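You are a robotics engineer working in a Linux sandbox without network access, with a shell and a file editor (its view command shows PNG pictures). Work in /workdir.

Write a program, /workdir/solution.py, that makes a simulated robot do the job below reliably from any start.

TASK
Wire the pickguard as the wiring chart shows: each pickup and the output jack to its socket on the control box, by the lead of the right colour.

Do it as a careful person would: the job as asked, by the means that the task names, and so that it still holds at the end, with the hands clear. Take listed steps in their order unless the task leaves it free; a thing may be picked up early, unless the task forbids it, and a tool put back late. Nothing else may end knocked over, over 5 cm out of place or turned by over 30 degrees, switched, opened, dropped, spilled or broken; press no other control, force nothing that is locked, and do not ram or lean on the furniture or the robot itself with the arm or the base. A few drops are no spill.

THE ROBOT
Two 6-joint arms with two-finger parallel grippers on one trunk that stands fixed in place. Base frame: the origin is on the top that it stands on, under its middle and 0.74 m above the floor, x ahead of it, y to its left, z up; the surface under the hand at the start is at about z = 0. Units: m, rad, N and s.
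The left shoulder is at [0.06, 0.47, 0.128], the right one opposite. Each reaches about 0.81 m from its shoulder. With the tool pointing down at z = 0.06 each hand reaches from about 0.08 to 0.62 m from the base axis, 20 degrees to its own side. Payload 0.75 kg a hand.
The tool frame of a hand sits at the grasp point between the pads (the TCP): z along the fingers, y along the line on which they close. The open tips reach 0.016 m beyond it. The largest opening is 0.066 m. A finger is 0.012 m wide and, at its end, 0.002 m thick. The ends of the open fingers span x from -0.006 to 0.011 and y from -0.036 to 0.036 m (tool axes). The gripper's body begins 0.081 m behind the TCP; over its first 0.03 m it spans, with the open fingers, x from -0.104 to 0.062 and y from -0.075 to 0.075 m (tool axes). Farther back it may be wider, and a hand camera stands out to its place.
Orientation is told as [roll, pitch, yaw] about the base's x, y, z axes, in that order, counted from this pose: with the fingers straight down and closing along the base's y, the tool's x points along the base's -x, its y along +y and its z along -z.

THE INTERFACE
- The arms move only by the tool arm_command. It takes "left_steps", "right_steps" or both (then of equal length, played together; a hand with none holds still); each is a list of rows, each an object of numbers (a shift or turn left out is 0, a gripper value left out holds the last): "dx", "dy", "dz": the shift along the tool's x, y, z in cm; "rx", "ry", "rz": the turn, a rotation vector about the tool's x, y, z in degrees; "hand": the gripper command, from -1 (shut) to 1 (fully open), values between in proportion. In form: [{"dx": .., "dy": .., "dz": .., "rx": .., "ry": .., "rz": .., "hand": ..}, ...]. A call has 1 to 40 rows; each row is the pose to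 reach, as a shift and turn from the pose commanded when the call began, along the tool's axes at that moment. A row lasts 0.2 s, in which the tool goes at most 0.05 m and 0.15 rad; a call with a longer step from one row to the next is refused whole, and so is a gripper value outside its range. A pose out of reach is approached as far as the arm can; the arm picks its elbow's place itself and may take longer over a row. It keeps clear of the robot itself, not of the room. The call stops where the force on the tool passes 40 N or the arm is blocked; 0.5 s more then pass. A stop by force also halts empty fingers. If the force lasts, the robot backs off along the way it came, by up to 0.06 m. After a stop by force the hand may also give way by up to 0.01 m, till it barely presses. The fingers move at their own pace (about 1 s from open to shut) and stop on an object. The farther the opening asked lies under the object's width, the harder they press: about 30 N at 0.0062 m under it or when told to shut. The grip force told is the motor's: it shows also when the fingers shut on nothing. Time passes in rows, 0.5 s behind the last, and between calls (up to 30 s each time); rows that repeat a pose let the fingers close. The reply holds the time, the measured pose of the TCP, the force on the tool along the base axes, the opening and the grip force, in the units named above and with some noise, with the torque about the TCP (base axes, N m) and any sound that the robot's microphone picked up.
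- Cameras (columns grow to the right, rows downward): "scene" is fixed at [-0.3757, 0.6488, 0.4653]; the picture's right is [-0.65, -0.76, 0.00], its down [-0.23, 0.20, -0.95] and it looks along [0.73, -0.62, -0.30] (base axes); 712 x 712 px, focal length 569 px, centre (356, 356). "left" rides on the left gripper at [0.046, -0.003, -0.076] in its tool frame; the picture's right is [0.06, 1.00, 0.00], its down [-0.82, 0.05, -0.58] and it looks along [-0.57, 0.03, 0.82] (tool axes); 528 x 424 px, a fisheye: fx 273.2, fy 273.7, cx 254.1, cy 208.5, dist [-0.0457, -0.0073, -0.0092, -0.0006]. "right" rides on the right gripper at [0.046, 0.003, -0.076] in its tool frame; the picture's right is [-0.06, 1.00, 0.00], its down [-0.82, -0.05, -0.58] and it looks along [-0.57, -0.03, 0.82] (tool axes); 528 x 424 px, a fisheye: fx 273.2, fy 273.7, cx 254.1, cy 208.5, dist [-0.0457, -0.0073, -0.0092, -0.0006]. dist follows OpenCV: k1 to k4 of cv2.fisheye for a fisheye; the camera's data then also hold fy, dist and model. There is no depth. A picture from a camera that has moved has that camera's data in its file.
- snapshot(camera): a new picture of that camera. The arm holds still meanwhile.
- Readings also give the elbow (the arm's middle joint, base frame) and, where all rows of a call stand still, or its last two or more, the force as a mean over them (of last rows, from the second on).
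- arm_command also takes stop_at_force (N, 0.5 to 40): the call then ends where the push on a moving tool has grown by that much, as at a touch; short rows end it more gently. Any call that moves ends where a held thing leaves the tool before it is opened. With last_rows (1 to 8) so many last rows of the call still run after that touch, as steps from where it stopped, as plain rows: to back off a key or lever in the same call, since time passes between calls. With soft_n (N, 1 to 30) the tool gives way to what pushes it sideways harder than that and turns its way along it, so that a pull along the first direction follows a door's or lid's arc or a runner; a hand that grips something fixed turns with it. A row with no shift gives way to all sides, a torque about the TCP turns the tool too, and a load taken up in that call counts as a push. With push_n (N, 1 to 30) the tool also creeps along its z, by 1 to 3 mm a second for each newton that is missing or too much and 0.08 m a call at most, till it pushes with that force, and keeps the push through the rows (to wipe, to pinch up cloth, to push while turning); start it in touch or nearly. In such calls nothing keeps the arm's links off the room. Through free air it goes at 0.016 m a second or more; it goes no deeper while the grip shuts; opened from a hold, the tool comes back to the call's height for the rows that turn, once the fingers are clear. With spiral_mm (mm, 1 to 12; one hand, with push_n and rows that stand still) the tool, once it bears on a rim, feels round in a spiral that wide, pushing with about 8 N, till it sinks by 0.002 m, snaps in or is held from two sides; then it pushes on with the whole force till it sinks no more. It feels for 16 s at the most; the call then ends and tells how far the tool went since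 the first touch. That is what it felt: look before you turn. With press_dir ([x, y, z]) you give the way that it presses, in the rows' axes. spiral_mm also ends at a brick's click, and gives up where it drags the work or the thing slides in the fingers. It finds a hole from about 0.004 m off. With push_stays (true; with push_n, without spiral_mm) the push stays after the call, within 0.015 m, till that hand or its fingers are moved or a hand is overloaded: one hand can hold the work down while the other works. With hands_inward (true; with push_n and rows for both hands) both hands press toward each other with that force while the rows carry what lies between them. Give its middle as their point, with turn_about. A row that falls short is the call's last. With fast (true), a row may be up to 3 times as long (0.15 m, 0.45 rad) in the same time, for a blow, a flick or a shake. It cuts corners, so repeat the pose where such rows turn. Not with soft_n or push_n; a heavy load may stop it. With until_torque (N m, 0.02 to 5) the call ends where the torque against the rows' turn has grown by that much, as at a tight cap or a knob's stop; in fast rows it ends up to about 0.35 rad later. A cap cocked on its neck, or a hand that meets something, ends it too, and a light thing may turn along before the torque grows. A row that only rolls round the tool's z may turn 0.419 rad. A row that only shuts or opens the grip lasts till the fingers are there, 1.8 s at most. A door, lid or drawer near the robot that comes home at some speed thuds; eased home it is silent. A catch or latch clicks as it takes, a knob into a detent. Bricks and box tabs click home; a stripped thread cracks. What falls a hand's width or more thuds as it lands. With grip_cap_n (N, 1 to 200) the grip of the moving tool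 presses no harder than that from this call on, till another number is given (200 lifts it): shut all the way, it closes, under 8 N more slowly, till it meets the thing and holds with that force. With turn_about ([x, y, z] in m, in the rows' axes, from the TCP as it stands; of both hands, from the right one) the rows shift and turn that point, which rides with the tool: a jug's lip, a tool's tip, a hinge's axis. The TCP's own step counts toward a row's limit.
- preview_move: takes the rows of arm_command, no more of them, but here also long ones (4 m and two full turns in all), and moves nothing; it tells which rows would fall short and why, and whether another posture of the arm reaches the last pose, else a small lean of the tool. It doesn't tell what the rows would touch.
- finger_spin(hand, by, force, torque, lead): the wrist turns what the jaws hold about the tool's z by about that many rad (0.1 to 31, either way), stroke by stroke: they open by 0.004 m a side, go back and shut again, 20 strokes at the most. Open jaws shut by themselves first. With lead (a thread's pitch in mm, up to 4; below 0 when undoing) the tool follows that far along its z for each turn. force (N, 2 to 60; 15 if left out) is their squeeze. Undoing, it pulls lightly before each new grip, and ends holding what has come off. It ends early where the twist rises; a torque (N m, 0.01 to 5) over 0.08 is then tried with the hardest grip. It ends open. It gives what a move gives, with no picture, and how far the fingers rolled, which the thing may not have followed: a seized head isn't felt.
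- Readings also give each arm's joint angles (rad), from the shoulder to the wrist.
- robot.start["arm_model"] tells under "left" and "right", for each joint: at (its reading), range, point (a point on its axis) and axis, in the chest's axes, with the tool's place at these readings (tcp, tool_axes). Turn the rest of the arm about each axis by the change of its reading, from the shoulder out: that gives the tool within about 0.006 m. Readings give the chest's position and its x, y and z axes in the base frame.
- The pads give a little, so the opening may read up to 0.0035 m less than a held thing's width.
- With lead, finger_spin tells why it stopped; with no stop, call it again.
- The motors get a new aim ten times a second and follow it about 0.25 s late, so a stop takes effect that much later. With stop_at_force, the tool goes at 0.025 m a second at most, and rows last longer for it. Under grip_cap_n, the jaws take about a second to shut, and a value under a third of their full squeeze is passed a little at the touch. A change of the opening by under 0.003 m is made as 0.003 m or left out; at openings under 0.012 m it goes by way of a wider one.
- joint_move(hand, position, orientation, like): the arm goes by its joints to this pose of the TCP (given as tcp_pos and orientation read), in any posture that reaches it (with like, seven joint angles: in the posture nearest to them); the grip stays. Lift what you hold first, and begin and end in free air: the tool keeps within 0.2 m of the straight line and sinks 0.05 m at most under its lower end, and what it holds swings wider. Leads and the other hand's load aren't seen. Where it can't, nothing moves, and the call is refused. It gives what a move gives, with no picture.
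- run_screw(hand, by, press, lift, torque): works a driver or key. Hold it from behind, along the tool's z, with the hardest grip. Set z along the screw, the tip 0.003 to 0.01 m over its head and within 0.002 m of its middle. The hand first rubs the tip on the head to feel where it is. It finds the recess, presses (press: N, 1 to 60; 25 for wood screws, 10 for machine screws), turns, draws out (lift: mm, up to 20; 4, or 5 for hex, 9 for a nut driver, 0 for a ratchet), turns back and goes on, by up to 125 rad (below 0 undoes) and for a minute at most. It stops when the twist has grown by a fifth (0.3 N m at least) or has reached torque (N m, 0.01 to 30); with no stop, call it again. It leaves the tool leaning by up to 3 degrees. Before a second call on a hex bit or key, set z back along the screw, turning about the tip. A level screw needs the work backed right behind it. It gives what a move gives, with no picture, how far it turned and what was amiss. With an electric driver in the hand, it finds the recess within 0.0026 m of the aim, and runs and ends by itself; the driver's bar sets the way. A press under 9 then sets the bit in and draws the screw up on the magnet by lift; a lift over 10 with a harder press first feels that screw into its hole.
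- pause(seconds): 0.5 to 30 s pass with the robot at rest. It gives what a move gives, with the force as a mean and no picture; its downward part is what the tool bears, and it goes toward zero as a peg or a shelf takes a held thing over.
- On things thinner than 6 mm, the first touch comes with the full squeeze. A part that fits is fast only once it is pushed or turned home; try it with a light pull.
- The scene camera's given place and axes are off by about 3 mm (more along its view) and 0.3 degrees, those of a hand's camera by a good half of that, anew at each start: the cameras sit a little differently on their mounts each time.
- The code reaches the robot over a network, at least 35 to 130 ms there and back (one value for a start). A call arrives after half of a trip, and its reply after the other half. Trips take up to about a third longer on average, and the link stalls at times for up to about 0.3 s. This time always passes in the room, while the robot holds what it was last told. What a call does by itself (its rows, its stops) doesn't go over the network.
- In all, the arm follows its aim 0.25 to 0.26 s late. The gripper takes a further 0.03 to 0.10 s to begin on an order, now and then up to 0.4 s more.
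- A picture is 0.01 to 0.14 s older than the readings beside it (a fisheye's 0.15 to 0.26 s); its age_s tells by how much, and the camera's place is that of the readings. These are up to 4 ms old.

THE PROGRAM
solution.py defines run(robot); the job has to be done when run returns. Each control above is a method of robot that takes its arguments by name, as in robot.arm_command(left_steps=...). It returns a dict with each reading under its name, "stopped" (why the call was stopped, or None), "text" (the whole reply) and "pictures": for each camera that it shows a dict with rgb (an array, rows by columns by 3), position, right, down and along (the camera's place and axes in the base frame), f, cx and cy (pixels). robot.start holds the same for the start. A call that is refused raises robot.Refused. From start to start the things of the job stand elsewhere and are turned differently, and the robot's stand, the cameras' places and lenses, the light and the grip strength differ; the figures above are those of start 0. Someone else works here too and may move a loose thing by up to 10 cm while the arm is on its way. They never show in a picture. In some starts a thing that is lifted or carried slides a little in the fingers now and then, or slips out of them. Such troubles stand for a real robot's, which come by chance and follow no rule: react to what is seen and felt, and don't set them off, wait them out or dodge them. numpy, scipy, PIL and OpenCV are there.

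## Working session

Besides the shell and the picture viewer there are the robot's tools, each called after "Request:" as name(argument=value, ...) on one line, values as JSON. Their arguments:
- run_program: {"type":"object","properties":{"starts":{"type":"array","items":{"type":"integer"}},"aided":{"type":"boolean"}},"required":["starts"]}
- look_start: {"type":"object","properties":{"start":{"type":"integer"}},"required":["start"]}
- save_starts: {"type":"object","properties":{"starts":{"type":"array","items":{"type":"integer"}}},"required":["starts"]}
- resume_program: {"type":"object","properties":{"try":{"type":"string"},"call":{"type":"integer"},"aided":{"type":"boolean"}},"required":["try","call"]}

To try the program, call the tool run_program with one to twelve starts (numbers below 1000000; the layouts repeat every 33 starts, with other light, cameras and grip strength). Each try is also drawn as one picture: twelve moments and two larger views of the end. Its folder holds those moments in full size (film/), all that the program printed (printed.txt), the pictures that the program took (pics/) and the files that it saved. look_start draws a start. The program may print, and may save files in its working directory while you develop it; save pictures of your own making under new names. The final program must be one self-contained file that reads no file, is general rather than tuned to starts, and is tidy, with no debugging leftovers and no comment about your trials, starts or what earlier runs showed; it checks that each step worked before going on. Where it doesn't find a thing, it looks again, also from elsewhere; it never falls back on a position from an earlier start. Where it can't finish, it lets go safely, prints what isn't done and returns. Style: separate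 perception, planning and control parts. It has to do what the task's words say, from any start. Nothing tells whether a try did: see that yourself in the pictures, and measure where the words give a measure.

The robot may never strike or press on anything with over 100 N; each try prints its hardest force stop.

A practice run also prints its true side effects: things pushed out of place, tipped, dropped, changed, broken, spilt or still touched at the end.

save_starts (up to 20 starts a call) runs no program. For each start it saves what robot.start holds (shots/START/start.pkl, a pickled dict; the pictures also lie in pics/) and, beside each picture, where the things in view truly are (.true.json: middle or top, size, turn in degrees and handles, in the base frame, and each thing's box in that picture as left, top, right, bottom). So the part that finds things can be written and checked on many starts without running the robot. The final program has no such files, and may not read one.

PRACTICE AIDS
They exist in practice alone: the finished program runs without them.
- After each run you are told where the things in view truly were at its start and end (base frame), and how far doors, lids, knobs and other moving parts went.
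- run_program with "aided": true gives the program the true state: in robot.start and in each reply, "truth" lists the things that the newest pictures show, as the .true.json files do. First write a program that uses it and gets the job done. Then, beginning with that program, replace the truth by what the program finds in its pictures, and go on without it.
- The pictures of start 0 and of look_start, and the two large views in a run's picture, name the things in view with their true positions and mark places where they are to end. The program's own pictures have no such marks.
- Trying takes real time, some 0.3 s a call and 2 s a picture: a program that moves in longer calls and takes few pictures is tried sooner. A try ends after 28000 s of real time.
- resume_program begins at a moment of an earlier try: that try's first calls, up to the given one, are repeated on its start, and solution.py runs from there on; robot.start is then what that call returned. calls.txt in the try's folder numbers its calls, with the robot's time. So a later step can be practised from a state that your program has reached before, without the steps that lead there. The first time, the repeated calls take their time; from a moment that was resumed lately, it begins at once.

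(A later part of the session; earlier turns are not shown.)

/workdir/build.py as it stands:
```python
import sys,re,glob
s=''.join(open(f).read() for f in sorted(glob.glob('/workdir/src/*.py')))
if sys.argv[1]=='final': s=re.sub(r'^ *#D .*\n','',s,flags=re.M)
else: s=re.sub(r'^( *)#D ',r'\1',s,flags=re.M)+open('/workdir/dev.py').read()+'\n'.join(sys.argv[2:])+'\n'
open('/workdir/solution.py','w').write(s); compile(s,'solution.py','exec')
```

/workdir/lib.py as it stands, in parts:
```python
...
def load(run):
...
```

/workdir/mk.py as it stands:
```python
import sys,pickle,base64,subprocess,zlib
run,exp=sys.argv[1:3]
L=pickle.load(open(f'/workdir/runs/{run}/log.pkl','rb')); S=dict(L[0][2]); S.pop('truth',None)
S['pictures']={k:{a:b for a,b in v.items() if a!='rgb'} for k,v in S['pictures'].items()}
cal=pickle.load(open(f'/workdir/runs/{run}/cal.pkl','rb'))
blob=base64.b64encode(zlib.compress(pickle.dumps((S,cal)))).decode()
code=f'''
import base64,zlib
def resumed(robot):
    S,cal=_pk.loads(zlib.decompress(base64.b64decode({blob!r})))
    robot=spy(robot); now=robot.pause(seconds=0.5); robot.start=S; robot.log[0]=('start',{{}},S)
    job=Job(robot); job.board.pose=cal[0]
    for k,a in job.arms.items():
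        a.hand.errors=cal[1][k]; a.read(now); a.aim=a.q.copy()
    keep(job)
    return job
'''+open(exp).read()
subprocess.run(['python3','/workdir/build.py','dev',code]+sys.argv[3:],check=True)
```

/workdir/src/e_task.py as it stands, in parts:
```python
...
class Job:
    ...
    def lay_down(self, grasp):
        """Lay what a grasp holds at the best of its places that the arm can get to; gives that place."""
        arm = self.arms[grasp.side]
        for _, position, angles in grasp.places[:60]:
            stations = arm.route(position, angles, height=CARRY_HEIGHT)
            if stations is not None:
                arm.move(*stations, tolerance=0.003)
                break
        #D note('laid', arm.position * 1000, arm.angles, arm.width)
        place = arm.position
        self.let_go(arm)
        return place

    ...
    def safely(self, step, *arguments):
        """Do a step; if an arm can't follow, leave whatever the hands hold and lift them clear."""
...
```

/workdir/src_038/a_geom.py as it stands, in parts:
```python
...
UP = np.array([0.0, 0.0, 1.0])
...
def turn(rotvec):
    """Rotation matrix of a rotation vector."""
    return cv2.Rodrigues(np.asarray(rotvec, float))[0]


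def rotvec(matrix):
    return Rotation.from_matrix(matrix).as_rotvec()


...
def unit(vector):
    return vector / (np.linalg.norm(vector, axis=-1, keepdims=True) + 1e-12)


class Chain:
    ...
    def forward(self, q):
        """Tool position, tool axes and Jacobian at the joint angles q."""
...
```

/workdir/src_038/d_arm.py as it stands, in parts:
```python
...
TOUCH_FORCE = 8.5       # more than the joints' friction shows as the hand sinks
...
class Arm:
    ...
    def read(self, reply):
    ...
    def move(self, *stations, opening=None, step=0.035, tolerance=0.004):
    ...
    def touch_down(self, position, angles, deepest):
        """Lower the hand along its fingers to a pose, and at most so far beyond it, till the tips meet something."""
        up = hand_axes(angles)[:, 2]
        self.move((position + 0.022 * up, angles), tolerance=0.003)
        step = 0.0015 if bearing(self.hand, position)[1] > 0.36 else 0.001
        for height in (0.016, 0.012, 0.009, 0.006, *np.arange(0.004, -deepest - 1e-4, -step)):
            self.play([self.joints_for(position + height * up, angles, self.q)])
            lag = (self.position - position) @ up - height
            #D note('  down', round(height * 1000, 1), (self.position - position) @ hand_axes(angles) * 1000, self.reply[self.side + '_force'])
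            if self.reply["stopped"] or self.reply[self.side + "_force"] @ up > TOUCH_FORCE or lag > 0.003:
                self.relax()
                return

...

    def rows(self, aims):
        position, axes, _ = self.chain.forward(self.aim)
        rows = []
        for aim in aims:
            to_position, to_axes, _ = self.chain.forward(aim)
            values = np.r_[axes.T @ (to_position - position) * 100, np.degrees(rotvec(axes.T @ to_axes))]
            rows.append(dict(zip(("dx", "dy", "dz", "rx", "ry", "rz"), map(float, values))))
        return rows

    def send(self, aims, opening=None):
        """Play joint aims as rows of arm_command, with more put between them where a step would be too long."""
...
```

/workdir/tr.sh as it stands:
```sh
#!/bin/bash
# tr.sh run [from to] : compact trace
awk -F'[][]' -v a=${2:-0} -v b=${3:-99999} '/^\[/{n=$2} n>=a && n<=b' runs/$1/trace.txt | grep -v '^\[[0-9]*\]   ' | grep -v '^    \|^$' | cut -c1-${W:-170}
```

```bash
cd /workdir && python3 - <<'E'
import re,glob,numpy as np,collections
np.set_printoptions(precision=1,suppress=True,linewidth=220)
num=lambda s:[float(x) for x in re.findall(r'-?\d+\.?\d*(?:e-?\d+)?',s)]
A=[];S=collections.defaultdict(list)
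for pre in ('030','038','043'):
  for f in sorted(glob.glob(f'runs/{pre}*/trace.txt')):
    cur=None; out=[]
    for l in open(f):
        m=re.match(r'\[(\d+)\] +(\S+) (.*)',l)
        if not m: continue
        n,key,r=m.groups()
        if key=='held': sock=r.split()[1]; aim=np.array(num(r.split('aim')[-1]))*1000
        if key=='glide': cur=[]
        if key=='push' and cur is not None: cur.append(num(r)[3:6])
        if key=='pushed' and cur is not None:
            p=np.array(cur); cur=None
            if r.startswith('True'):
                i=np.argmax(p[:,0]>5); out.append(p[i,1:]+aim); S[sock].append(out[-1])
    if len(out)>=8: A.append(out[:8]); print(f.split('/')[1],'y',np.array(out)[:8,0],'z',np.array(out)[:8,1])
A=np.array(A); print('mean by socket',A.mean(0).T,'std',A.std((0,1)),'std of run means',A.mean(1).std(0),'within',np.sqrt(A.var(1,ddof=1).mean(0)))
E
```

```text
030_start0 y [ 0.2  0.   0.4  0.   0.4  0.1  0.1 -0.4] z [-0.1  0.1  0.5 -0.2  0.3  0.9  0.4 -0.8]
030_start1 y [ 0.1  0.6  0.6  0.4  0.2 -0.   0.5  0.7] z [-0.1 -0.   1.2  0.2 -0.4 -0.4 -0.1 -0.3]
030_start11 y [ 0.2 -0.2  0.3 -0.1  0.5 -0.5  0.2 -0.3] z [-0.2 -0.5  0.4 -0.  -0.7 -0.3  0.3 -1.9]
030_start12 y [0.6 0.7 0.9 0.4 0.6 0.1 0.7 0.2] z [-0.5  0.5 -0.6  0.4  0.7 -1.7 -0.3  0.4]
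030_start29 y [-0.2 -0.3 -0.2 -0.6 -0.3 -1.   0.  -0.6] z [-0.  -1.2  0.6 -0.4 -0.2  0.  -0.4 -1.7]
030_start3 y [ 0.2 -0.1  0.3 -0.3  0.4 -0.3 -0.1 -0.3] z [ 0.1  0.2  0.4  0.6  0.2  0.3 -0.1  0.3]
030_start6 y [ 0.4  0.   0.3 -0.2  0.5 -0.4  0.3 -0.2] z [-0.2 -0.5 -0.1 -0.2 -0.5  0.  -0.3 -0.3]
030_start7 y [ 0.  -0.2  0.1 -0.1  0.1 -0.5 -0.2 -0.2] z [ 0.2 -0.2  0.6 -0.2  0.1  0.   0.1 -0.3]
038_start200 y [ 0.2  0.1  0.5 -0.1  0.2 -0.5  0.2 -0.5] z [-0.9 -0.7  0.3 -0.5 -0.6  1.  -1.  -1.1]
038_start201 y [ 0.2 -0.2  0.5 -0.   0.6 -0.5  0.4  0.1] z [ 0.3 -0.6 -0.1  0.2 -0.1 -0.2  0.2 -1.1]
038_start202 y [ 0.4  0.   0.3  0.1  0.3 -0.2 -0.1 -0.2] z [0.6 0.1 1.  0.8 1.3 0.2 0.  0.4]
038_start203 y [ 0.6  0.1  0.5 -0.1  1.1  0.1  0.4  0.2] z [-0.3 -0.6  0.5 -0.4 -0.4 -1.2 -0.5 -1.1]
038_start204 y [ 0.5  0.1  0.3  0.1  0.2 -0.5  0.5  0.1] z [-0.1 -0.4  0.9  0.7  0.3 -0.2  0.4  0.1]
038_start205 y [-0.  -0.2 -0.2 -0.7  0.2 -0.2 -0.4 -0.6] z [ 0.2 -0.   1.2  0.3  0.7 -0.   0.3 -1. ]
038_start206 y [-0.1 -0.8 -0.5 -0.8 -0.1 -0.7 -0.5 -0.6] z [ 0.9  0.   0.5  0.1  0.6  0.3  0.1 -0.5]
038_start207 y [ 0.1 -0.1  0.1  0.   0.2 -0.7 -0.1 -0.1] z [-0.1 -0.3 -0.1 -0.5  0.2 -0.5 -0.8 -1. ]
038_start208 y [ 0.6  0.2  0.6  0.2  0.4 -0.3  0.3 -0. ] z [-0.8 -0.3 -0.5 -0.7 -1.2 -1.2 -0.6 -2.2]
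038_start209 y [ 0.5  0.5  0.3 -0.2  0.3 -0.2  0.6 -0.2] z [-0.6 -0.4  0.4  0.3 -0.2 -0.6 -0.3 -0.5]
038_start210 y [ 0.2  0.   0.2 -0.2  0.2 -0.6  0.2 -0.6] z [-0.4 -1.  -0.1 -0.1 -0.1 -0.1 -0.6 -2.6]
038_start211 y [ 0.1 -0.   0.2  0.1  0.1 -0.2  0.2 -0.2] z [-0.3 -0.1  0.5  0.1  0.2 -0.7 -0.5  0.1]
043_start212 y [ 0.1  0.2  0.4 -0.1  0.  -0.5  0.   0. ] z [ 0.3 -0.5  0.1 -0.   0.5 -0.1  0.3 -0.5]
043_start213 y [ 0.4  0.1  0.5  0.   0.7 -0.2  0.3 -0.1] z [ 0.2 -1.   0.  -0.4 -0.3 -0.6 -0.4 -0.1]
043_start214 y [ 0.4  0.1  0.3  0.   0.4 -0.3  0.3 -0.1] z [ 0.3 -0.1  0.8  0.4  0.3 -0.3  0.5 -1.3]
043_start215 y [ 0.4  0.   0.1 -0.1  0.3 -0.6 -0.1 -0.4] z [-0.7  0.2 -0.3  0.2 -0.8 -1.   0.9 -0.2]
043_start216 y [ 0.1 -0.1  0.3 -0.1  0.  -0.3 -0.2 -0.1] z [ 0.8 -0.1  0.7  0.4 -0.1  0.1 -0.5 -0.1]
043_start217 y [ 0.1  0.2  0.3 -0.3  0.  -0.4  0.3  0.2] z [ 0.1 -0.5  1.2  0.2  0.2  0.3 -1.  -0.2]
043_start218 y [ 0.  -0.1 -0.5 -0.  -0.2 -0.9 -0.2 -0.6] z [ 0.2 -0.8  0.3  0.2  0.3 -0.1  0.2 -0.3]
043_start219 y [ 0.3 -0.1  0.4 -0.   0.1 -0.7  0.5 -0.4] z [ 0.  -0.4 -0.2 -0.4 -0.3 -1.1 -0.7 -0.6]
043_start220 y [-0.5 -0.8 -0.4 -0.8 -0.6 -1.1 -0.7 -0.6] z [ 0.9 -0.   1.2  0.8  1.7  1.8  0.2 -1. ]
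043_start221 y [0.3 0.2 0.5 0.2 0.5 0.1 0.1 0.1] z [ 0.  -0.2 -0.8 -1.  -0.7 -1.  -0.6 -0.1]
043_start222 y [ 0.3  0.2  0.5  0.2  0.4 -0.4  0.3  0.4] z [ 0.6  0.1  1.3  0.   0.7 -0.2  0.3 -0.1]
043_start223 y [ 0.8  0.8  0.8  0.4  0.7 -0.1  0.5  0.7] z [-0.6 -0.7  0.2 -0.1 -0.5 -0.7 -0.3 -0.1]
mean by socket [[ 0.2  0.   0.3 -0.1  0.3 -0.4  0.1 -0.2]
 [ 0.  -0.3  0.4  0.   0.  -0.2 -0.1 -0.6]] std [0.4 0.6] std of run means [0.3 0.3] within [0.3 0.5]
```

```bash
cd /workdir && W=150 ./tr.sh 043_start213 | grep -v 'gap \|slid\|glide\|cord [A-Z]\|survey\|down\|pushed' | sed -n 12,70p; echo; W=150 ./tr.sh 043_start215 | grep -v 'gap \|slid\|glide\|cord [A-Z]\|survey\|down\|pushed'
```

```text
[254] inspect 3 (213.0 21.7 6.4 y99 p-1.8 s1.00) TRUE [212.  26.   5.] y99 t90
[254] grasp right False 0 [0.   0.   1.72] 0.0 0.022 0.0 False cost -0.89 blocked 0.00
[268] shut 0.0089 (-0.6 0.0 -10.2 y0 p0.3 s0.00)
[275] held yellow M 0.0089 (-0.6 0.0 -10.2 y0 p0.3 s0.00) (-1.5 0.0 -9.7 y0 p0.3 s0.91) hand [ 342.19 -202.82   48.3 ] TRUE [ 345. -201.   38.] y0 t90
[294] held yellow M 0.0089 (-0.6 0.0 -10.2 y0 p0.3 s0.00) (-1.3 0.1 -10.2 y0 p0.3 s0.87) hand [ 339.95 -200.4    48.33] TRUE [ 343. -198.   38.] y0 t9
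[336] search yellow ['(201.8 -34.7 5.0 y109 p0.0 s0.97)']
[349] inspect 3 (201.9 -34.3 6.6 y109 p-2.5 s1.00) TRUE [201. -30.   5.] y109 t90
[349] grasp right False 0 [0.   0.   1.91] 0.0 0.022 0.0 False cost -0.78 blocked 0.00
[368] shut 0.0089 (-1.0 0.0 -10.2 y0 p0.1 s0.00)
[375] held yellow MIDDLE 0.0089 (-1.0 0.0 -10.2 y0 p0.1 s0.00) (-1.3 -0.2 -10.2 y0 p0.1 s0.85) hand [344.79 -56.12  47.16] TRUE [347. -54.  37.] y0 t9
[417] search red ['(296.6 -413.6 5.0 y268 p0.0 s0.98)', '(301.2 -186.2 5.0 y103 p0.0 s0.90)']
[431] inspect 3 (296.8 -413.5 5.9 y269 p0.2 s1.00) TRUE [ 299. -414.    5.] y269 t90
[431] grasp right False 0 [ 0.    0.   -1.59] 0.0 0.022 0.0 False cost -0.82 blocked 0.00
[446] shut 0.0092 (-0.5 0.0 -10.2 y0 p0.2 s0.00)
[455] held red OUT 0.0092 (-0.5 0.0 -10.2 y0 p0.2 s0.00) (-1.2 -0.1 -10.2 y0 p0.2 s0.90) hand [ 341.04 -268.45   48.65] TRUE [ 344. -267.   39.] y0 t9
[490] search red ['(300.2 -186.9 5.0 y101 p0.0 s0.89)']
[503] inspect 3 (299.6 -187.4 7.1 y102 p6.5 s0.79) TRUE [ 301. -183.    6.] y100 t82
[503] grasp right True 0 [ 0.    0.   -1.36] -0.004 0.018 -0.003 True cost 1.84 blocked 0.26
[504] grasp right True 0.4 [ 0.    0.4  -1.36] -0.004 0.018 -0.003 True cost 2.64 blocked 0.24
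[505] grasp right True -0.4 [ 0.   -0.4  -1.36] -0.004 0.018 -0.003 True cost 2.64 blocked 0.23
[506] grasp right False 0 [0.   0.   1.78] -0.004 0.022 0.0 True cost 2.67 blocked 0.13
[516] search red ['(300.2 -186.9 5.0 y101 p0.0 s0.91)', '(370.1 -246.4 31.0 y182 p0.0 s0.62)']
[529] inspect 3 (299.8 -187.3 7.7 y102 p5.7 s0.81) TRUE [ 301. -183.    6.] y100 t82
[529] grasp right True 0 [ 0.    0.   -1.37] -0.004 0.018 -0.003 True cost 1.83 blocked 0.25
[530] grasp right True 0.4 [ 0.    0.4  -1.37] -0.004 0.018 -0.003 True cost 2.63 blocked 0.24
[531] grasp right True -0.4 [ 0.   -0.4  -1.37] -0.004 0.018 -0.003 True cost 2.63 blocked 0.22
[550] shut 0.0092 (-4.0 0.0 -10.2 y0 p-0.1 s0.00)
[672] laid [ 297.15 -192.2    74.5 ] [-0.    0.   -1.37] 0.0092
[678] search red ['(289.4 -193.3 5.0 y126 p0.0 s0.97)']
[691] inspect 3 (289.1 -194.2 8.5 y122 p17.9 s0.91) TRUE [ 289. -191.    8.] y82 t73
[691] grasp right True 0 [ 0.   -0.31 -1.01] 0.002 0.018 -0.003 True cost 1.71 blocked 0.15
[692] grasp right True 0.4 [ 0.    0.09 -1.01] 0.002 0.018 -0.003 True cost 2.51 blocked 0.15
[693] grasp right True -0.4 [ 0.   -0.71 -1.01] 0.002 0.018 -0.003 True cost 2.51 blocked 0.15
[694] grasp right False 0 [0.   0.31 2.13] -0.004 0.022 0.0 True cost 3.45 blocked 0.17
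[708] shut 0.0096 (2.1 0.0 -10.2 y0 p35.8 s0.00)
[754] laid [ 248.71 -357.12   15.45] [ 0.01 -0.    2.09] 0.0096
[761] search red ['(254.5 -344.3 5.0 y254 p0.0 s0.96)', '(325.5 -234.7 5.0 y127 p0.0 s0.56)']
[774] inspect 3 (254.8 -344.1 5.7 y253 p-1.0 s0.99) TRUE [ 256. -345.    5.] y75 t90
[774] grasp right False 0 [ 0.    0.   -1.86] 0.0 0.022 0.0 False cost -0.78 blocked 0.00
[788] shut 0.0092 (0.2 0.0 -10.2 y0 p-0.1 s0.00)
[795] held red JACK 0.0089 (0.2 0.0 -10.2 y0 p-0.1 s0.00) (0.3 -0.2 -10.7 y0 p-0.1 s0.80) hand [ 340.65 -361.31   48.37] TRUE [ 345. -360.   39.] y250
[831] search white ['(190.2 136.8 5.0 y193 p0.0 s0.97)', '(198.5 95.3 5.0 y194 p0.0 s0.97)', '(313.2 36.4 5.0 y351 p0.0 s0.50)']
[844] inspect 3 (189.8 137.4 7.6 y192 p-2.4 s0.95) TRUE [186. 138.   5.] y192 t90
[844] grasp left True 0 [0.   0.   0.21] 0.0 0.022 0.0 False cost 1.13 blocked 0.00
[857] shut 0.0089 (-0.5 0.0 -10.2 y0 p0.1 s0.00)
[871] laid [220.89 -34.88  17.69] [ 0.   -0.   -2.63] 0.0089
[880] search white ['(192.0 81.6 5.0 y128 p0.0 s1.00)', '(192.8 -19.0 5.0 y80 p0.0 s0.99)']
[893] inspect 3 (193.2 -18.3 7.3 y78 p-5.5 s0.73) TRUE [194. -15.   5.] y79 t90
[893] grasp right False 0 [0.   0.   1.37] 0.0 0.022 0.0 False cost -0.85 blocked 0.00
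[906] shut 0.0089 (0.4 0.0 -10.2 y0 p-0.1 s0.00)
[914] held white N 0.0089 (0.4 0.0 -10.2 y0 p-0.1 s0.00) (0.6 -0.2 -10.2 y0 p-0.1 s0.88) hand [ 340.01 -169.16   48.02] TRUE [ 344. -167.   38.] y0 t9
[954] search white ['(198.8 49.4 5.0 y120 p0.0 s1.00)']
[968] inspect 3 (198.9 48.7 8.2 y121 p-5.1 s0.97) TRUE [197.  52.   5.] y-59 t90
[968] grasp right False 0 [0.   0.   2.11] 0.0 0.022 0.0 False cost -0.60 blocked 0.00
[983] shut 0.0089 (1.4 0.0 -10.2 y0 p0.2 s0.00)
[993] held white NECK 0.0089 (1.4 0.0 -10.2 y0 p0.2 s0.00) (0.4 -0.2 -10.2 y0 p0.2 s0.92) hand [341.74  -2.44  51.32] TRUE [345.  -1.  41.] y180 t90 a

[83] search blue ['(282.4 -157.4 5.0 y111 p0.0 s0.98)', '(242.8 -172.0 5.0 y111 p0.0 s0.97)']
[96] inspect 3 (281.9 -156.6 6.1 y111 p-1.8 s1.00) TRUE [ 283. -156.    5.] y110 t90
[96] grasp right False 0 [0.   0.   1.94] 0.0 0.022 0.0 False cost -1.42 blocked 0.00
[110] shut 0.0091 (-0.3 0.0 -10.2 y0 p0.0 s0.00)
[117] held blue B 0.0091 (-0.3 0.0 -10.2 y0 p0.0 s0.00) (-1.7 0.5 -10.2 y0 p0.0 s0.88) hand [ 342.72 -230.89   48.04] TRUE [ 343. -233.   37.] y0 t90 
[148] search blue ['(239.7 -166.8 5.0 y102 p0.0 s0.97)']
[161] inspect 3 (239.3 -165.4 6.7 y102 p-1.5 s1.00) TRUE [ 240. -164.    5.] y101 t90
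[161] grasp right False 0 [0.   0.   1.78] 0.0 0.022 0.0 False cost -0.79 blocked 0.00
[175] shut 0.0091 (0.9 0.0 -10.2 y0 p0.2 s0.00)
[182] held blue BRIDGE 0.0092 (0.9 0.0 -10.2 y0 p0.2 s0.00) (-0.6 0.6 -10.2 y0 p0.2 s0.86) hand [ 340.48 -104.66   46.02] TRUE [ 344. -106.   35.] y0 
[225] search yellow ['(245.0 7.5 5.0 y90 p0.0 s0.98)', '(286.8 7.2 5.0 y89 p0.0 s0.96)']
[238] inspect 3 (286.6 7.9 7.0 y90 p-1.4 s1.00) TRUE [290.   9.   5.] y89 t90
[238] grasp right False 0 [0.   0.   1.57] 0.0 0.022 0.0 False cost -0.99 blocked 0.00
[247] shut 0.0222 (-0.9 0.0 -19.6 y0 p0.4 s0.00)
[254] search yellow ['(245.0 7.6 5.0 y90 p0.0 s0.97)', '(287.0 7.4 5.0 y89 p0.0 s0.96)']
[267] inspect 3 (286.5 7.9 7.2 y89 p-2.6 s1.00) TRUE [290.   9.   5.] y89 t90
[267] grasp right False 0 [0.   0.   1.56] 0.0 0.022 0.0 False cost 0.51 blocked 0.00
[274] shut 0.0222 (-3.6 0.0 -32.2 y0 p0.6 s0.00)
[281] search yellow ['(245.2 7.7 5.0 y90 p0.0 s0.97)', '(287.0 7.5 5.0 y89 p0.0 s0.96)']
[296] inspect 3 (286.3 8.1 6.2 y89 p-1.1 s1.00) TRUE [290.   9.   5.] y89 t90
[296] grasp left False 0 [0.   0.   1.56] 0.0 0.022 0.0 False cost 1.37 blocked 0.00
[312] shut 0.0091 (1.6 0.0 -10.2 y0 p-0.3 s0.00)
[317] laid [218.17 -33.13  16.4 ] [0.   0.   0.01] 0.0091
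[325] search yellow ['(226.2 9.8 5.0 y10 p0.0 s0.99)', '(221.9 -34.0 5.0 y2 p0.0 s0.98)']
[338] inspect 3 (226.2 10.5 7.5 y10 p-0.6 s0.99) TRUE [232.  10.   5.] y9 t90
[338] grasp right False 0 [0.   0.   0.17] 0.0 0.022 0.0 False cost -1.32 blocked 0.00
[353] shut 0.0091 (1.0 0.0 -10.2 y0 p0.1 s0.00)
[362] held yellow M 0.0091 (1.0 0.0 -10.2 y0 p0.1 s0.00) (-0.1 0.6 -10.2 y0 p0.1 s0.85) hand [ 342.25 -197.87   48.26] TRUE [ 346. -199.   38.] y0 t90
[412] search yellow ['(253.6 -81.0 5.0 y109 p0.0 s0.99)']
[425] inspect 3 (253.7 -80.6 6.8 y108 p-2.2 s1.00) TRUE [255. -80.   5.] y108 t90
[425] grasp right False 0 [0.   0.   1.89] 0.0 0.022 0.0 False cost -0.80 blocked 0.00
[440] shut 0.0091 (-0.9 0.0 -10.2 y0 p0.4 s0.00)
[447] held yellow MIDDLE 0.0091 (-0.9 0.0 -10.2 y0 p0.4 s0.00) (-2.2 0.5 -10.2 y0 p0.4 s0.86) hand [342.3  -52.23  49.44] TRUE [346. -54.  39.] y1 t91
[481] regrip True 0.007 [14.78 -0.62  0.02]
[511] search red ['(364.5 -460.3 5.0 y189 p0.0 s0.99)', '(371.4 -501.6 5.0 y190 p0.0 s0.98)']
[524] inspect 3 (371.9 -501.4 4.8 y190 p-2.2 s0.98) TRUE [ 366. -504.    5.] y189 t90
[524] grasp right True 0 [0.   0.   0.17] 0.0 0.022 0.0 False cost 0.94 blocked 0.00
[541] shut 0.0091 (-1.4 0.0 -10.2 y0 p0.2 s0.00)
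[548] laid [ 221.94 -266.     18.85] [0.   0.01 3.16] 0.0091
[555] search red ['(219.2 -296.8 5.0 y316 p0.0 s0.98)', '(256.7 -329.9 5.0 y277 p0.0 s0.97)']
[568] inspect 3 (256.8 -330.3 5.8 y277 p-1.0 s1.00) TRUE [ 256. -333.    5.] y96 t90
[568] grasp right False 0 [ 0.    0.   -1.45] 0.0 0.022 0.0 False cost -1.42 blocked 0.00
[582] shut 0.0091 (-0.6 0.0 -10.2 y0 p0.2 s0.00)
[589] held red OUT 0.0091 (-0.6 0.0 -10.2 y0 p0.2 s0.00) (-0.5 0.7 -10.5 y0 p0.2 s0.91) hand [ 343.11 -266.62   49.27] TRUE [ 345. -268.   39.] y179 t
[621] search red ['(223.0 -307.7 5.0 y268 p0.0 s0.96)', '(222.5 -290.5 5.0 y99 p0.0 s0.53)']
[634] inspect 3 (222.7 -307.3 5.8 y268 p-1.3 s1.00) TRUE [ 222. -310.    5.] y20 t90
[634] grasp right False 0 [ 0.    0.   -1.61] 0.0 0.022 0.0 False cost -0.80 blocked 0.00
[648] shut 0.0091 (-0.2 0.0 -10.2 y0 p0.1 s0.00)
[655] held red JACK 0.0091 (-0.2 0.0 -10.2 y0 p0.1 s0.00) (1.0 0.7 -10.8 y0 p0.1 s0.84) hand [ 343.03 -356.25   48.69] TRUE [ 344. -358.   39.] y125 t
[690] search white ['(307.9 152.2 5.0 y214 p0.0 s0.98)', '(285.7 188.9 5.0 y210 p0.0 s0.96)', '(307.3 276.7 5.0 y249 p0.0 s0.56)']
[703] inspect 3 (286.0 188.7 8.1 y212 p-3.8 s0.96) TRUE [290. 185.   5.] y211 t90
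[703] grasp left True 0 [0.   0.   0.56] 0.0 0.022 0.0 False cost 1.42 blocked 0.00
[716] shut 0.0091 (-0.2 0.0 -10.2 y0 p0.0 s0.00)
[740] laid [222.   -31.28  18.62] [-0.    0.01 -2.08] 0.0091
[753] search white ['(174.6 -23.4 5.0 y120 p0.0 s1.00)', '(287.4 133.1 5.0 y95 p0.0 s0.97)']
[766] inspect 3 (175.8 -23.0 8.4 y119 p-5.8 s0.96) TRUE [178. -21.   5.] y118 t90
[766] grasp right False 0 [0.   0.   2.07] 0.0 0.022 0.0 False cost -0.79 blocked 0.00
[780] shut 0.0091 (-0.9 0.0 -10.2 y0 p0.3 s0.00)
[787] held white N 0.0091 (-0.9 0.0 -10.2 y0 p0.3 s0.00) (-0.9 0.6 -10.4 y0 p0.3 s0.96) hand [ 340.68 -164.96   45.99] TRUE [ 343. -167.   36.] y-1 t9
[846] search white ['(280.1 104.7 5.0 y82 p0.0 s0.96)', '(320.5 307.1 5.0 y81 p0.0 s0.54)']
[859] inspect 3 (279.6 104.8 7.2 y83 p-5.6 s0.97) TRUE [285. 105.   5.] y261 t90
[859] grasp left False 0 [0.   0.   1.44] 0.0 0.022 0.0 False cost 1.34 blocked 0.00
[872] shut 0.0091 (0.7 0.0 -10.2 y0 p-0.5 s0.00)
[878] laid [217.98  -4.73  17.62] [ 0.   -0.01  0.01] 0.0091
[886] search white ['(212.0 3.9 5.0 y39 p0.0 s1.00)']
[899] inspect 3 (211.5 4.7 8.2 y41 p-2.6 s0.82) TRUE [217.   6.   5.] y220 t90
[899] grasp right False 0 [0.   0.   0.71] 0.0 0.022 0.0 False cost -0.93 blocked 0.00
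[908] shut 0.0222 (-3.6 0.0 -18.0 y0 p1.2 s0.00)
[915] search white ['(212.1 4.0 5.0 y39 p0.0 s0.99)']
[928] inspect 3 (211.7 5.0 6.5 y40 p0.3 s0.81) TRUE [217.   6.   5.] y220 t90
[928] grasp right False 0 [0.   0.   0.71] 0.0 0.022 0.0 False cost 0.57 blocked 0.00
[942] shut 0.0091 (-0.6 0.0 -10.2 y0 p-0.0 s0.00)
[951] held white NECK 0.0091 (-0.6 0.0 -10.2 y0 p-0.0 s0.00) (-1.4 0.7 -11.6 y0 p-0.0 s0.88) hand [341.53   2.68  50.24] TRUE [346.   1.  39.] y180 t9
[1003] regrip True 0.0056 [ 8.07  1.44 -0.65]
[1037] regrip False 0.0091 [ 9.27 -0.99 -3.26]
```

```bash
cd /workdir && python3 - <<'E'
import pickle,collections,re
L=pickle.load(open(f'runs/043_start213/log.pkl','rb'))
C=collections.Counter()
for n in range(551,672):
    name,k,r=L[n]
    t=r['text'] if name=='preview_move' else name
    C[re.sub(r'[\d.]+','#',t)[:260]]+=1
for k,v in C.most_common(6): print(v,k)
print(L[556][2]['text'][:900]); print(len(L[556][1]['right_steps']), L[556][1]['right_steps'][-1])
E
for a in "240 247" "268 274" "900 908"; do set -- $a; awk -F'[][]' -v a=$1 -v b=$2 '/^\[/{n=$2} n>=a && n<=b' runs/043_start215/trace.txt | cut -c1-150; done; grep -h "laid" runs/0{25,30,38,43}*/trace.txt | awk '{gsub(/[][]/," "); if ($5>35) print}'
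```

```text
34 right hand would fall short: row #, #, #, #, #, #, # (row #: joint # at its end (# is at the shoulder); short by # m and # rad; another posture of the arm reaches the last pose)
22 right hand would fall short: row #, #, #, #, # (row #: joint # at its end (# is at the shoulder); short by # m and # rad; another posture of the arm reaches the last pose)
17 right hand would fall short: row #, #, #, # (row #: joint # at its end (# is at the shoulder); short by # m and # rad; another posture of the arm reaches the last pose)
15 right hand would fall short: row #, #, #, #, #, #, #, #, # (row #: joint # at its end (# is at the shoulder); short by # m and # rad; another posture of the arm reaches the last pose)
12 right hand would fall short: row #, #, #, #, #, # (row #: joint # at its end (# is at the shoulder); short by # m and # rad; another posture of the arm reaches the last pose)
9 right hand would fall short: row #, #, #, #, #, #, #, # (row #: joint # at its end (# is at the shoulder); short by # m and # rad; another posture of the arm reaches the last pose)
right hand would fall short: row 14, 15, 16, 17, 18, 19, 20, 21, 22, 23 (row 14: joint 6 at its end (1 is at the shoulder); short by 0.001 m and 1.955 rad; another posture of the arm reaches the last pose)
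23 {'dx': -15.505204143006427, 'dy': -8.224253018744294, 'dz': 5.923402976760175, 'rx': -0.33629702744845186, 'ry': -0.9876972919837236, 'rz': 102.11328811287989}
[243]   down 16.0 [ 0.56 -0.28 16.2 ] [1.4, 1.6, 3.4]
[244]   down 12.0 [-0.56 -1.1  11.57] [0.7, 2.1, 4.4]
[245]   down 9.0 [-0.09  0.26  5.82] [-3.4, -7.1, 0.9]
[246]   down 6.0 [1.09 1.09 9.34] [7.8, 16.1, -2.2]
[247] down [ -0.91  -1.64 -19.59] [0.2, 0.7, -1.2]
[247] shut 0.0222 (-0.9 0.0 -19.6 y0 p0.4 s0.00)
[273]   down 16.0 [ 3.66 -0.61 22.  ] [6.9, 14.4, -2.4]
[274] down [ -3.56   1.45 -32.22] [-0.2, -0.9, -1.8]
[274] shut 0.0222 (-3.6 0.0 -32.2 y0 p0.6 s0.00)
[903]   down 16.0 [ 0.61  1.93 16.67] [0.8, 1.2, 2.9]
[904]   down 12.0 [-0.25 -0.27 11.34] [0.3, 1.2, 4.0]
[905]   down 9.0 [-1.26 -1.09  5.84] [-3.8, -12.1, 0.2]
[906]   down 6.0 [1.09 1.23 5.13] [-3.0, -8.6, 1.8]
[907]   down 4.0 [2.24 1.94 8.18] [4.4, 14.0, -2.5]
[908] down [ -3.64  -3.22 -18.04] [2.8, 9.1, 0.2]
[908] shut 0.0222 (-3.6 0.0 -18.0 y0 p1.2 s0.00)
 672  laid   297.15 -192.2    74.5    -0.    0.   -1.37  0.0092
```

```bash
cd /workdir && python3 - <<'E'
import re,glob,numpy as np
num=lambda s:[float(x) for x in re.findall(r'-?\d+\.?\d*(?:e-?\d+)?',s)]
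tot=0; low=[]
for pre in ('025','027','030','038','041','043'):
  for f in sorted(glob.glob(f'runs/{pre}*/trace.txt')):
    seq=[]
    for l in open(f):
        if '   down ' in l: seq.append(num(l.split('down')[1])); n=l.split(']')[0][1:]
        elif '] down ' in l and seq:
            h,x,y,z,fx,fy,fz=seq[-1]; tot+=1
            if z>2.5: print(f.split('/')[1],n,'asked',h,'got',z,'Fz',fz,'| before',[(s[0],s[3],s[6]) for s in seq[-3:-1]])
            elif z-h>3: low.append((z,fz))
            seq=[]
low=np.array(low); print(tot,len(low),'Fz at low lag stops',np.percentile(low[:,1],[0,2,10,50,90]))
E
sed -n 1,48p src/a_geom.py
```

```text
025_start23 337 asked -0.5 got 4.86 Fz -2.4 | before [(2.5, 0.55, 1.5), (1.0, 1.45, 1.0)]
025_start24 801 asked 6.0 got 9.82 Fz -1.7 | before [(12.0, 10.82, 3.6), (9.0, 8.86, 1.5)]
025_start26 695 asked 2.5 got 6.27 Fz -2.8 | before [(6.0, 2.06, 0.4), (4.0, 4.34, -5.8)]
025_start26 806 asked 1.0 got 2.72 Fz 8.7 | before [(4.0, 3.96, 1.0), (2.5, 3.11, 1.8)]
025_start28 675 asked 4.0 got 7.02 Fz -1.1 | before [(9.0, 5.45, -1.1), (6.0, 6.61, -3.9)]
025_start31 695 asked 1.0 got 4.14 Fz -2.3 | before [(4.0, 3.62, 3.1), (2.5, 2.43, 0.5)]
025_start31 759 asked 4.0 got 7.05 Fz -1.9 | before [(9.0, 9.64, -1.6), (6.0, 4.46, 1.3)]
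027_start29 51 asked 4.0 got 8.04 Fz 16.1 | before [(9.0, 10.66, 7.5), (6.0, 8.47, 8.4)]
030_start11 791 asked 2.5 got 6.52 Fz -2.5 | before [(6.0, 4.48, 1.6), (4.0, 2.6, 1.7)]
030_start12 757 asked 2.5 got 7.29 Fz -2.4 | before [(6.0, 7.34, 3.5), (4.0, 1.22, 0.9)]
030_start3 643 asked 1.0 got 4.07 Fz -3.1 | before [(4.0, 4.81, 3.8), (2.5, 1.78, 0.6)]
030_start7 516 asked 4.0 got 4.75 Fz 8.6 | before [(9.0, 7.53, 4.4), (6.0, 5.69, 4.6)]
030_start7 609 asked 2.5 got 6.46 Fz -2.3 | before [(6.0, 6.49, 3.7), (4.0, 4.56, 0.5)]
038_start201 698 asked 1.0 got 5.52 Fz -2.5 | before [(4.0, 3.91, 4.5), (2.5, 0.51, 0.9)]
038_start201 727 asked 6.0 got 10.58 Fz -1.9 | before [(12.0, 9.73, 1.3), (9.0, 10.59, 2.3)]
038_start203 774 asked 12.0 got 15.86 Fz -1.5 | before [(16.0, 14.26, 1.2)]
038_start203 810 asked -0.5 got 2.84 Fz 3.2 | before [(2.5, 0.69, 3.1), (1.0, 2.83, 0.5)]
038_start205 1086 asked 2.0 got 3.01 Fz 12.5 | before [(4.0, 4.01, 2.3), (3.0, 3.57, 6.1)]
038_start210 873 asked 2.5 got 8.74 Fz -1.4 | before [(6.0, 3.47, 0.5), (4.0, 3.55, 0.1)]
038_start211 565 asked -0.5 got 2.76 Fz -3.4 | before [(2.5, 1.84, 2.9), (1.0, 0.81, 0.6)]
041_start205 35 asked 9.0 got 10.53 Fz 15.3 | before [(16.0, 15.41, 4.0), (12.0, 11.71, 3.4)]
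041_start205 74 asked 9.0 got 10.39 Fz 13.5 | before [(16.0, 14.79, 4.5), (12.0, 11.72, 4.1)]
043_start214 747 asked 1.0 got 4.07 Fz -2.9 | before [(4.0, 5.9, 0.5), (2.5, 2.65, 0.9)]
043_start215 246 asked 6.0 got 9.34 Fz -2.2 | before [(12.0, 11.57, 4.4), (9.0, 5.82, 0.9)]
043_start215 273 asked 16.0 got 22.0 Fz -2.4 | before []
043_start215 907 asked 4.0 got 8.18 Fz -2.5 | before [(9.0, 5.84, 0.2), (6.0, 5.13, 1.8)]
043_start217 247 asked 1.0 got 4.14 Fz -1.4 | before [(4.0, 3.58, 3.0), (2.5, 1.17, -0.3)]
043_start219 645 asked 1.0 got 2.74 Fz 11.7 | before [(4.0, 4.3, 3.7), (2.5, 2.75, 5.0)]
482 50 Fz at low lag stops [-2.7    7.394 10.23  13.8   17.43 ]
import contextlib
import itertools

import numpy as np
import cv2
from scipy import ndimage
from scipy.interpolate import CubicSpline
from scipy.spatial.transform import Rotation

# ============================================================================
# Geometry
# ============================================================================

TOOL_DOWN = np.diag([-1.0, 1.0, -1.0])
UP = np.array([0.0, 0.0, 1.0])
MOVING_JOINTS = [0, 1, 3, 4, 5, 6]


def turn(rotvec):
    """Rotation matrix of a rotation vector."""
    return cv2.Rodrigues(np.asarray(rotvec, float))[0]


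def rotvec(matrix):
    return Rotation.from_matrix(matrix).as_rotvec()


def nearest_rotation(matrix):
    u, _, vt = np.linalg.svd(matrix)
    return u @ vt


def hand_axes(angles):
    """Axes of the hand frame for [roll, pitch, yaw]: with the fingers down, x is ahead, y left and z up."""
    return Rotation.from_euler("xyz", angles).as_matrix()


def tool_axes(angles):
    return hand_axes(angles) @ TOOL_DOWN


def wrap(angle):
    return (angle + np.pi) % (2 * np.pi) - np.pi


def within(value, span):
    return span[0] < value < span[1]
```

```bash
cd /workdir && grep -n "def unit" -A3 src/a_geom.py && python3 - <<'E'
p='src/d_arm.py'; s=open(p).read()
s=s.replace('''            lag = (self.position - position) @ up - height
''','''            lag, force = (self.position - position) @ up - height, self.reply[self.side + "_force"] @ up
''')
s=s.replace('''            if self.reply["stopped"] or self.reply[self.side + "_force"] @ up > TOUCH_FORCE or lag > 0.003:''',
'''            if self.reply["stopped"] or force > TOUCH_FORCE / (1 + (lag > 0.003)) or lag > 0.01:''')
s=s.replace('''    def rows(self, aims):
        position, axes, _ = self.chain.forward(self.aim)
        rows = []
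        for aim in aims:
            to_position, to_axes, _ = self.chain.forward(aim)
            values = np.r_[axes.T @ (to_position - position) * 100, np.degrees(rotvec(axes.T @ to_axes))]
''','''    def rows(self, aims):
        """Joint aims as shifts and turns of the tool; the turns count on beyond half a turn."""
        position, axes, _ = self.chain.forward(self.aim)
        rows, turned = [], np.zeros(3)
        for aim in aims:
            to_position, to_axes, _ = self.chain.forward(aim)
            short = rotvec(axes.T @ to_axes)
            turned = short - 2 * np.pi * unit(short) if np.linalg.norm(short - turned) > np.pi else short
            values = np.r_[axes.T @ (to_position - position) * 100, np.degrees(turned)]
''')
open(p,'w').write(s)
p='src/e_task.py'; s=open(p).read()
s=s.replace('''        """Lay what a grasp holds at the best of its places that the arm can get to; gives that place."""
        arm = self.arms[grasp.side]
        for _, position, angles in grasp.places[:60]:
''','''        """Lay what a grasp holds at the best place that the arm can get to, else where it was; gives that place."""
        arm = self.arms[grasp.side]
        for _, position, angles in grasp.places[:60] + [(None, grasp.position + 0.003 * UP, grasp.angles)]:
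''')
open(p,'w').write(s)
E
cat > x/e9.py <<'E'
def _run(robot):
    job=resumed(robot)
    job.filled={'B','BRIDGE','M','MIDDLE','OUT'}; job.parked={'left'}
    for attempt in range(6):
        if job.safely(job.advance,'JACK','red',attempt): break
def verdict(): pass
E
python3 mk.py 043_start213 x/e9.py; W=100 ./tr.sh 043_start213 470 490
```

```text
54:def unit(vector):
55-    return vector / (np.linalg.norm(vector, axis=-1, keepdims=True) + 1e-12)
56-
57-
[475] pushed True [13.46 -0.25 -0.13] snap 10.0
[482] gap OUT [ -0.88   0.39 -13.22] [1.]
[482] cord OUT 0.0
[490] search red ['(300.2 -186.9 5.0 y101 p0.0 s0.89)']
```

Request:
resume_program(try="043_start213", call=482, aided=true)

```text
start 213: the program ran to its end; ended at 538 s after 109 calls; force stops 0; side effects: none; picture: runs/044_start213/film.png
truly, at the start (base frame, m): white lead middle [0.289, 0.138, 0.002]; white plug middle [0.195, 0.097, 0.005], turned 102.0 degrees; white plug middle [0.186, 0.138, 0.005], turned 102.0 degrees; yellow lead middle [0.206, -0.067, 0.002]; yellow plug middle [0.171, 0.019, 0.005], turned 9.0 degrees; yellow plug middle [0.212, 0.026, 0.005], turned 9.0 degrees; blue lead middle [0.291, -0.4, 0.002]; blue plug middle [0.254, -0.328, 0.005], turned 12.0 degrees; blue plug middle [0.296, -0.319, 0.005], turned 12.0 degrees; red lead middle [0.376, -0.416, 0.003]; red plug middle [0.322, -0.462, 0.005], turned 124.0 degrees; red plug middle [0.299, -0.428, 0.005], turned 122.0 degrees; long tone bar middle [0.315, 0.37, 0.007], turned 0.0 degrees; bridge plate middle [0.435, 0.31, 0.01], turned 0.0 degrees; plate rest middle [0.435, 0.31, 0.004], turned -90.0 degrees; short tone bar middle [0.305, 0.33, 0.006], turned 0.0 degrees
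truly, at the end (base frame, m): white lead middle [0.289, 0.138, 0.002]; white plug middle [0.195, 0.097, 0.005], turned 102.0 degrees; white plug middle [0.186, 0.138, 0.005], turned 102.0 degrees; yellow lead middle [0.313, -0.127, 0.02]; yellow plug middle [0.394, -0.2, 0.039], turned -90.0 degrees; blue lead middle [0.325, -0.172, 0.021]; blue plug middle [0.393, -0.106, 0.039], turned -90.0 degrees; blue plug middle [0.393, -0.234, 0.038], turned -90.0 degrees; red lead middle [0.341, -0.318, 0.026]; red plug middle [0.393, -0.268, 0.038], turned -90.0 degrees; red plug middle [0.393, -0.36, 0.039], turned -90.0 degrees; long tone bar middle [0.315, 0.37, 0.007], turned 0.0 degrees; short tone bar middle [0.305, 0.33, 0.006], turned 0.0 degrees; finger brace middle [0.29, 0.29, 0.005], turned 0.0 degrees; finger brace middle [0.295, 0.255, 0.005], turned -2.0 degrees; wiring chart middle [0.634, -0.16, 0.133], turned -90.0 degrees
```

```bash
cd /workdir && W=170 ./tr.sh 044_start213; grep -c preview runs/044_start213/calls.txt
```

```text
[5] search red ['(300.1 -186.6 5.0 y101 p0.0 s0.92)']
[18] inspect 3 (299.9 -187.1 8.7 y101 p3.7 s0.82) TRUE [ 301. -183.    6.] y100 t82
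[18] grasp right True 0 [ 0.    0.   -1.38] -0.004 0.018 -0.003 True cost 1.82 blocked 0.27
[19] grasp right True 0.4 [ 0.    0.4  -1.38] -0.004 0.018 -0.003 True cost 2.62 blocked 0.26
[20] grasp right True -0.4 [ 0.   -0.4  -1.38] -0.004 0.018 -0.003 True cost 2.62 blocked 0.24
[21] grasp right False 0 [0.   0.   1.76] -0.004 0.022 0.0 True cost 2.64 blocked 0.13
[34] down [  4.22  -0.08 -10.36] [0.1, -1.0, -0.6]
[37] shut 0.0083 (4.2 0.0 -10.2 y0 p0.1 s0.00)
[38] slid 0 [ 297.68 -191.12   30.36]
[42] laid [ 220.9  -297.92   16.2 ] [ 0.01 -0.   -0.01] 0.0083
[48] search red ['(227.2 -288.1 5.0 y75 p0.0 s0.95)']
[61] inspect 3 (227.2 -288.0 6.6 y75 p-4.0 s0.91) TRUE [ 230. -284.    5.] y75 t90
[61] grasp right False 0 [0.  0.  1.3] 0.0 0.022 0.0 False cost 1.69 blocked 0.01
[74] down [  0.26  -0.35 -10.39] [-1.2, -0.7, 4.6]
[75] shut 0.0089 (0.3 0.0 -10.2 y0 p-0.1 s0.00)
[76] slid 0 [ 227.37 -288.57   26.19]
[82] held red JACK 0.0089 (0.3 0.0 -10.2 y0 p-0.1 s0.00) (0.7 -0.2 -10.2 y0 p-0.1 s0.71) hand [ 339.55 -360.84   47.67] TRUE [ 345. -359.   38.] y-1 t90 aim (0, 0)
[89] glide [-2.66  0.7   0.27] aim (0, 0) pitch 0.00
[102] pushed True [13.84 -0.03 -0.26] snap 12.0
[109] gap JACK [-0.51 -0.42 -8.52] [1.]
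[109] cord JACK 6.4713786e-05
91
```

```bash
cd /workdir && cat > x/e10.py <<'E'
def _run(robot):
    job=resumed(robot); arm=job.arms['right']; r=job.robot
    arm.move((arm.position+[0,0,0.05],arm.angles),tolerance=0.01)
    for yaw in (1.5,2.3,3.1,3.4):
        path=arm.path([(np.array([0.25,-0.33,0.09]),np.array([0,0,yaw]))],0.05,0.3)
        rows=arm.rows(path); wrapped=[]
        for row in rows:
            v=np.degrees(rotvec(turn(np.radians([row['rx'],row['ry'],row['rz']])))); wrapped.append(dict(row,rx=float(v[0]),ry=float(v[1]),rz=float(v[2])))
        print(yaw,round(rows[-1]['rz']),'unwrapped:',r.preview_move(right_steps=rows)['text'][:150],'| wrapped:',r.preview_move(right_steps=wrapped)['text'][:150])
def verdict(): pass
E
python3 mk.py 043_start213 x/e10.py
```

```text
(no output)
```

Request:
resume_program(try="043_start213", call=551, aided=true)

```text
start 213: the program ran to its end; ended at 495 s after 10 calls; force stops 0; side effects: guard red lead b is still touched; guard blue lead is still touched; picture: runs/045_start213/film.png
truly, at the start (base frame, m): white lead middle [0.289, 0.138, 0.002]; white plug middle [0.195, 0.097, 0.005], turned 102.0 degrees; white plug middle [0.186, 0.138, 0.005], turned 102.0 degrees; yellow lead middle [0.206, -0.067, 0.002]; yellow plug middle [0.171, 0.019, 0.005], turned 9.0 degrees; yellow plug middle [0.212, 0.026, 0.005], turned 9.0 degrees; blue lead middle [0.291, -0.4, 0.002]; blue plug middle [0.254, -0.328, 0.005], turned 12.0 degrees; blue plug middle [0.296, -0.319, 0.005], turned 12.0 degrees; red lead middle [0.376, -0.416, 0.003]; red plug middle [0.322, -0.462, 0.005], turned 124.0 degrees; red plug middle [0.299, -0.428, 0.005], turned 122.0 degrees; long tone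 bar middle [0.315, 0.37, 0.007], turned 0.0 degrees; bridge plate middle [0.435, 0.31, 0.01], turned 0.0 degrees; plate rest middle [0.435, 0.31, 0.004], turned -90.0 degrees; short tone bar middle [0.305, 0.33, 0.006], turned 0.0 degrees
truly, at the end (base frame, m): white lead middle [0.289, 0.138, 0.002]; white plug middle [0.195, 0.097, 0.005], turned 102.0 degrees; white plug middle [0.186, 0.138, 0.005], turned 102.0 degrees; yellow lead middle [0.313, -0.126, 0.052]; yellow plug middle [0.393, -0.053, 0.038], turned -90.0 degrees; yellow plug middle [0.394, -0.2, 0.039], turned -90.0 degrees; blue lead middle [0.325, -0.172, 0.053]; blue plug middle [0.393, -0.106, 0.039], turned -90.0 degrees; blue plug middle [0.393, -0.234, 0.039], turned -91.0 degrees; red lead middle [0.348, -0.234, 0.056]; red plug middle [0.393, -0.268, 0.039], turned -90.0 degrees; red plug middle [0.298, -0.184, 0.077], turned -72.0 degrees; long tone bar middle [0.315, 0.37, 0.007], turned 0.0 degrees; short tone bar middle [0.305, 0.33, 0.006], turned 0.0 degrees; finger brace middle [0.29, 0.29, 0.005], turned 0.0 degrees; finger brace middle [0.295, 0.255, 0.005], turned -2.0 degrees
1.5 -164 unwrapped: every row is in reach | wrapped: every row is in reach
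2.3 -210 unwrapped: every row is in reach | wrapped: right hand would fall short: row 12, 13 (row 12: joint 6 at its end (1 is at the shoulder); short by 0.003 m and 1.85 rad; another posture of the arm 
3.1 -256 unwrapped: every row is in reach | wrapped: right hand would fall short: row 11, 12, 13, 14, 15 (row 11: joint 6 at its end (1 is at the shoulder); short by 0.003 m and 2.025 rad; another postur
3.4 -273 unwrapped: every row is in reach | wrapped: right hand would fall short: row 11, 12, 13, 14, 15, 16 (row 11: joint 6 at its end (1 is at the shoulder); short by 0.003 m and 2.042 rad; another po
```

```bash
cd /workdir && python3 build.py final && python3 lint.py | grep -v 'unused local'; awk 'length>120' solution.py; python3 build.py dev
```

```text
unused globals []
unused attrs set()
```

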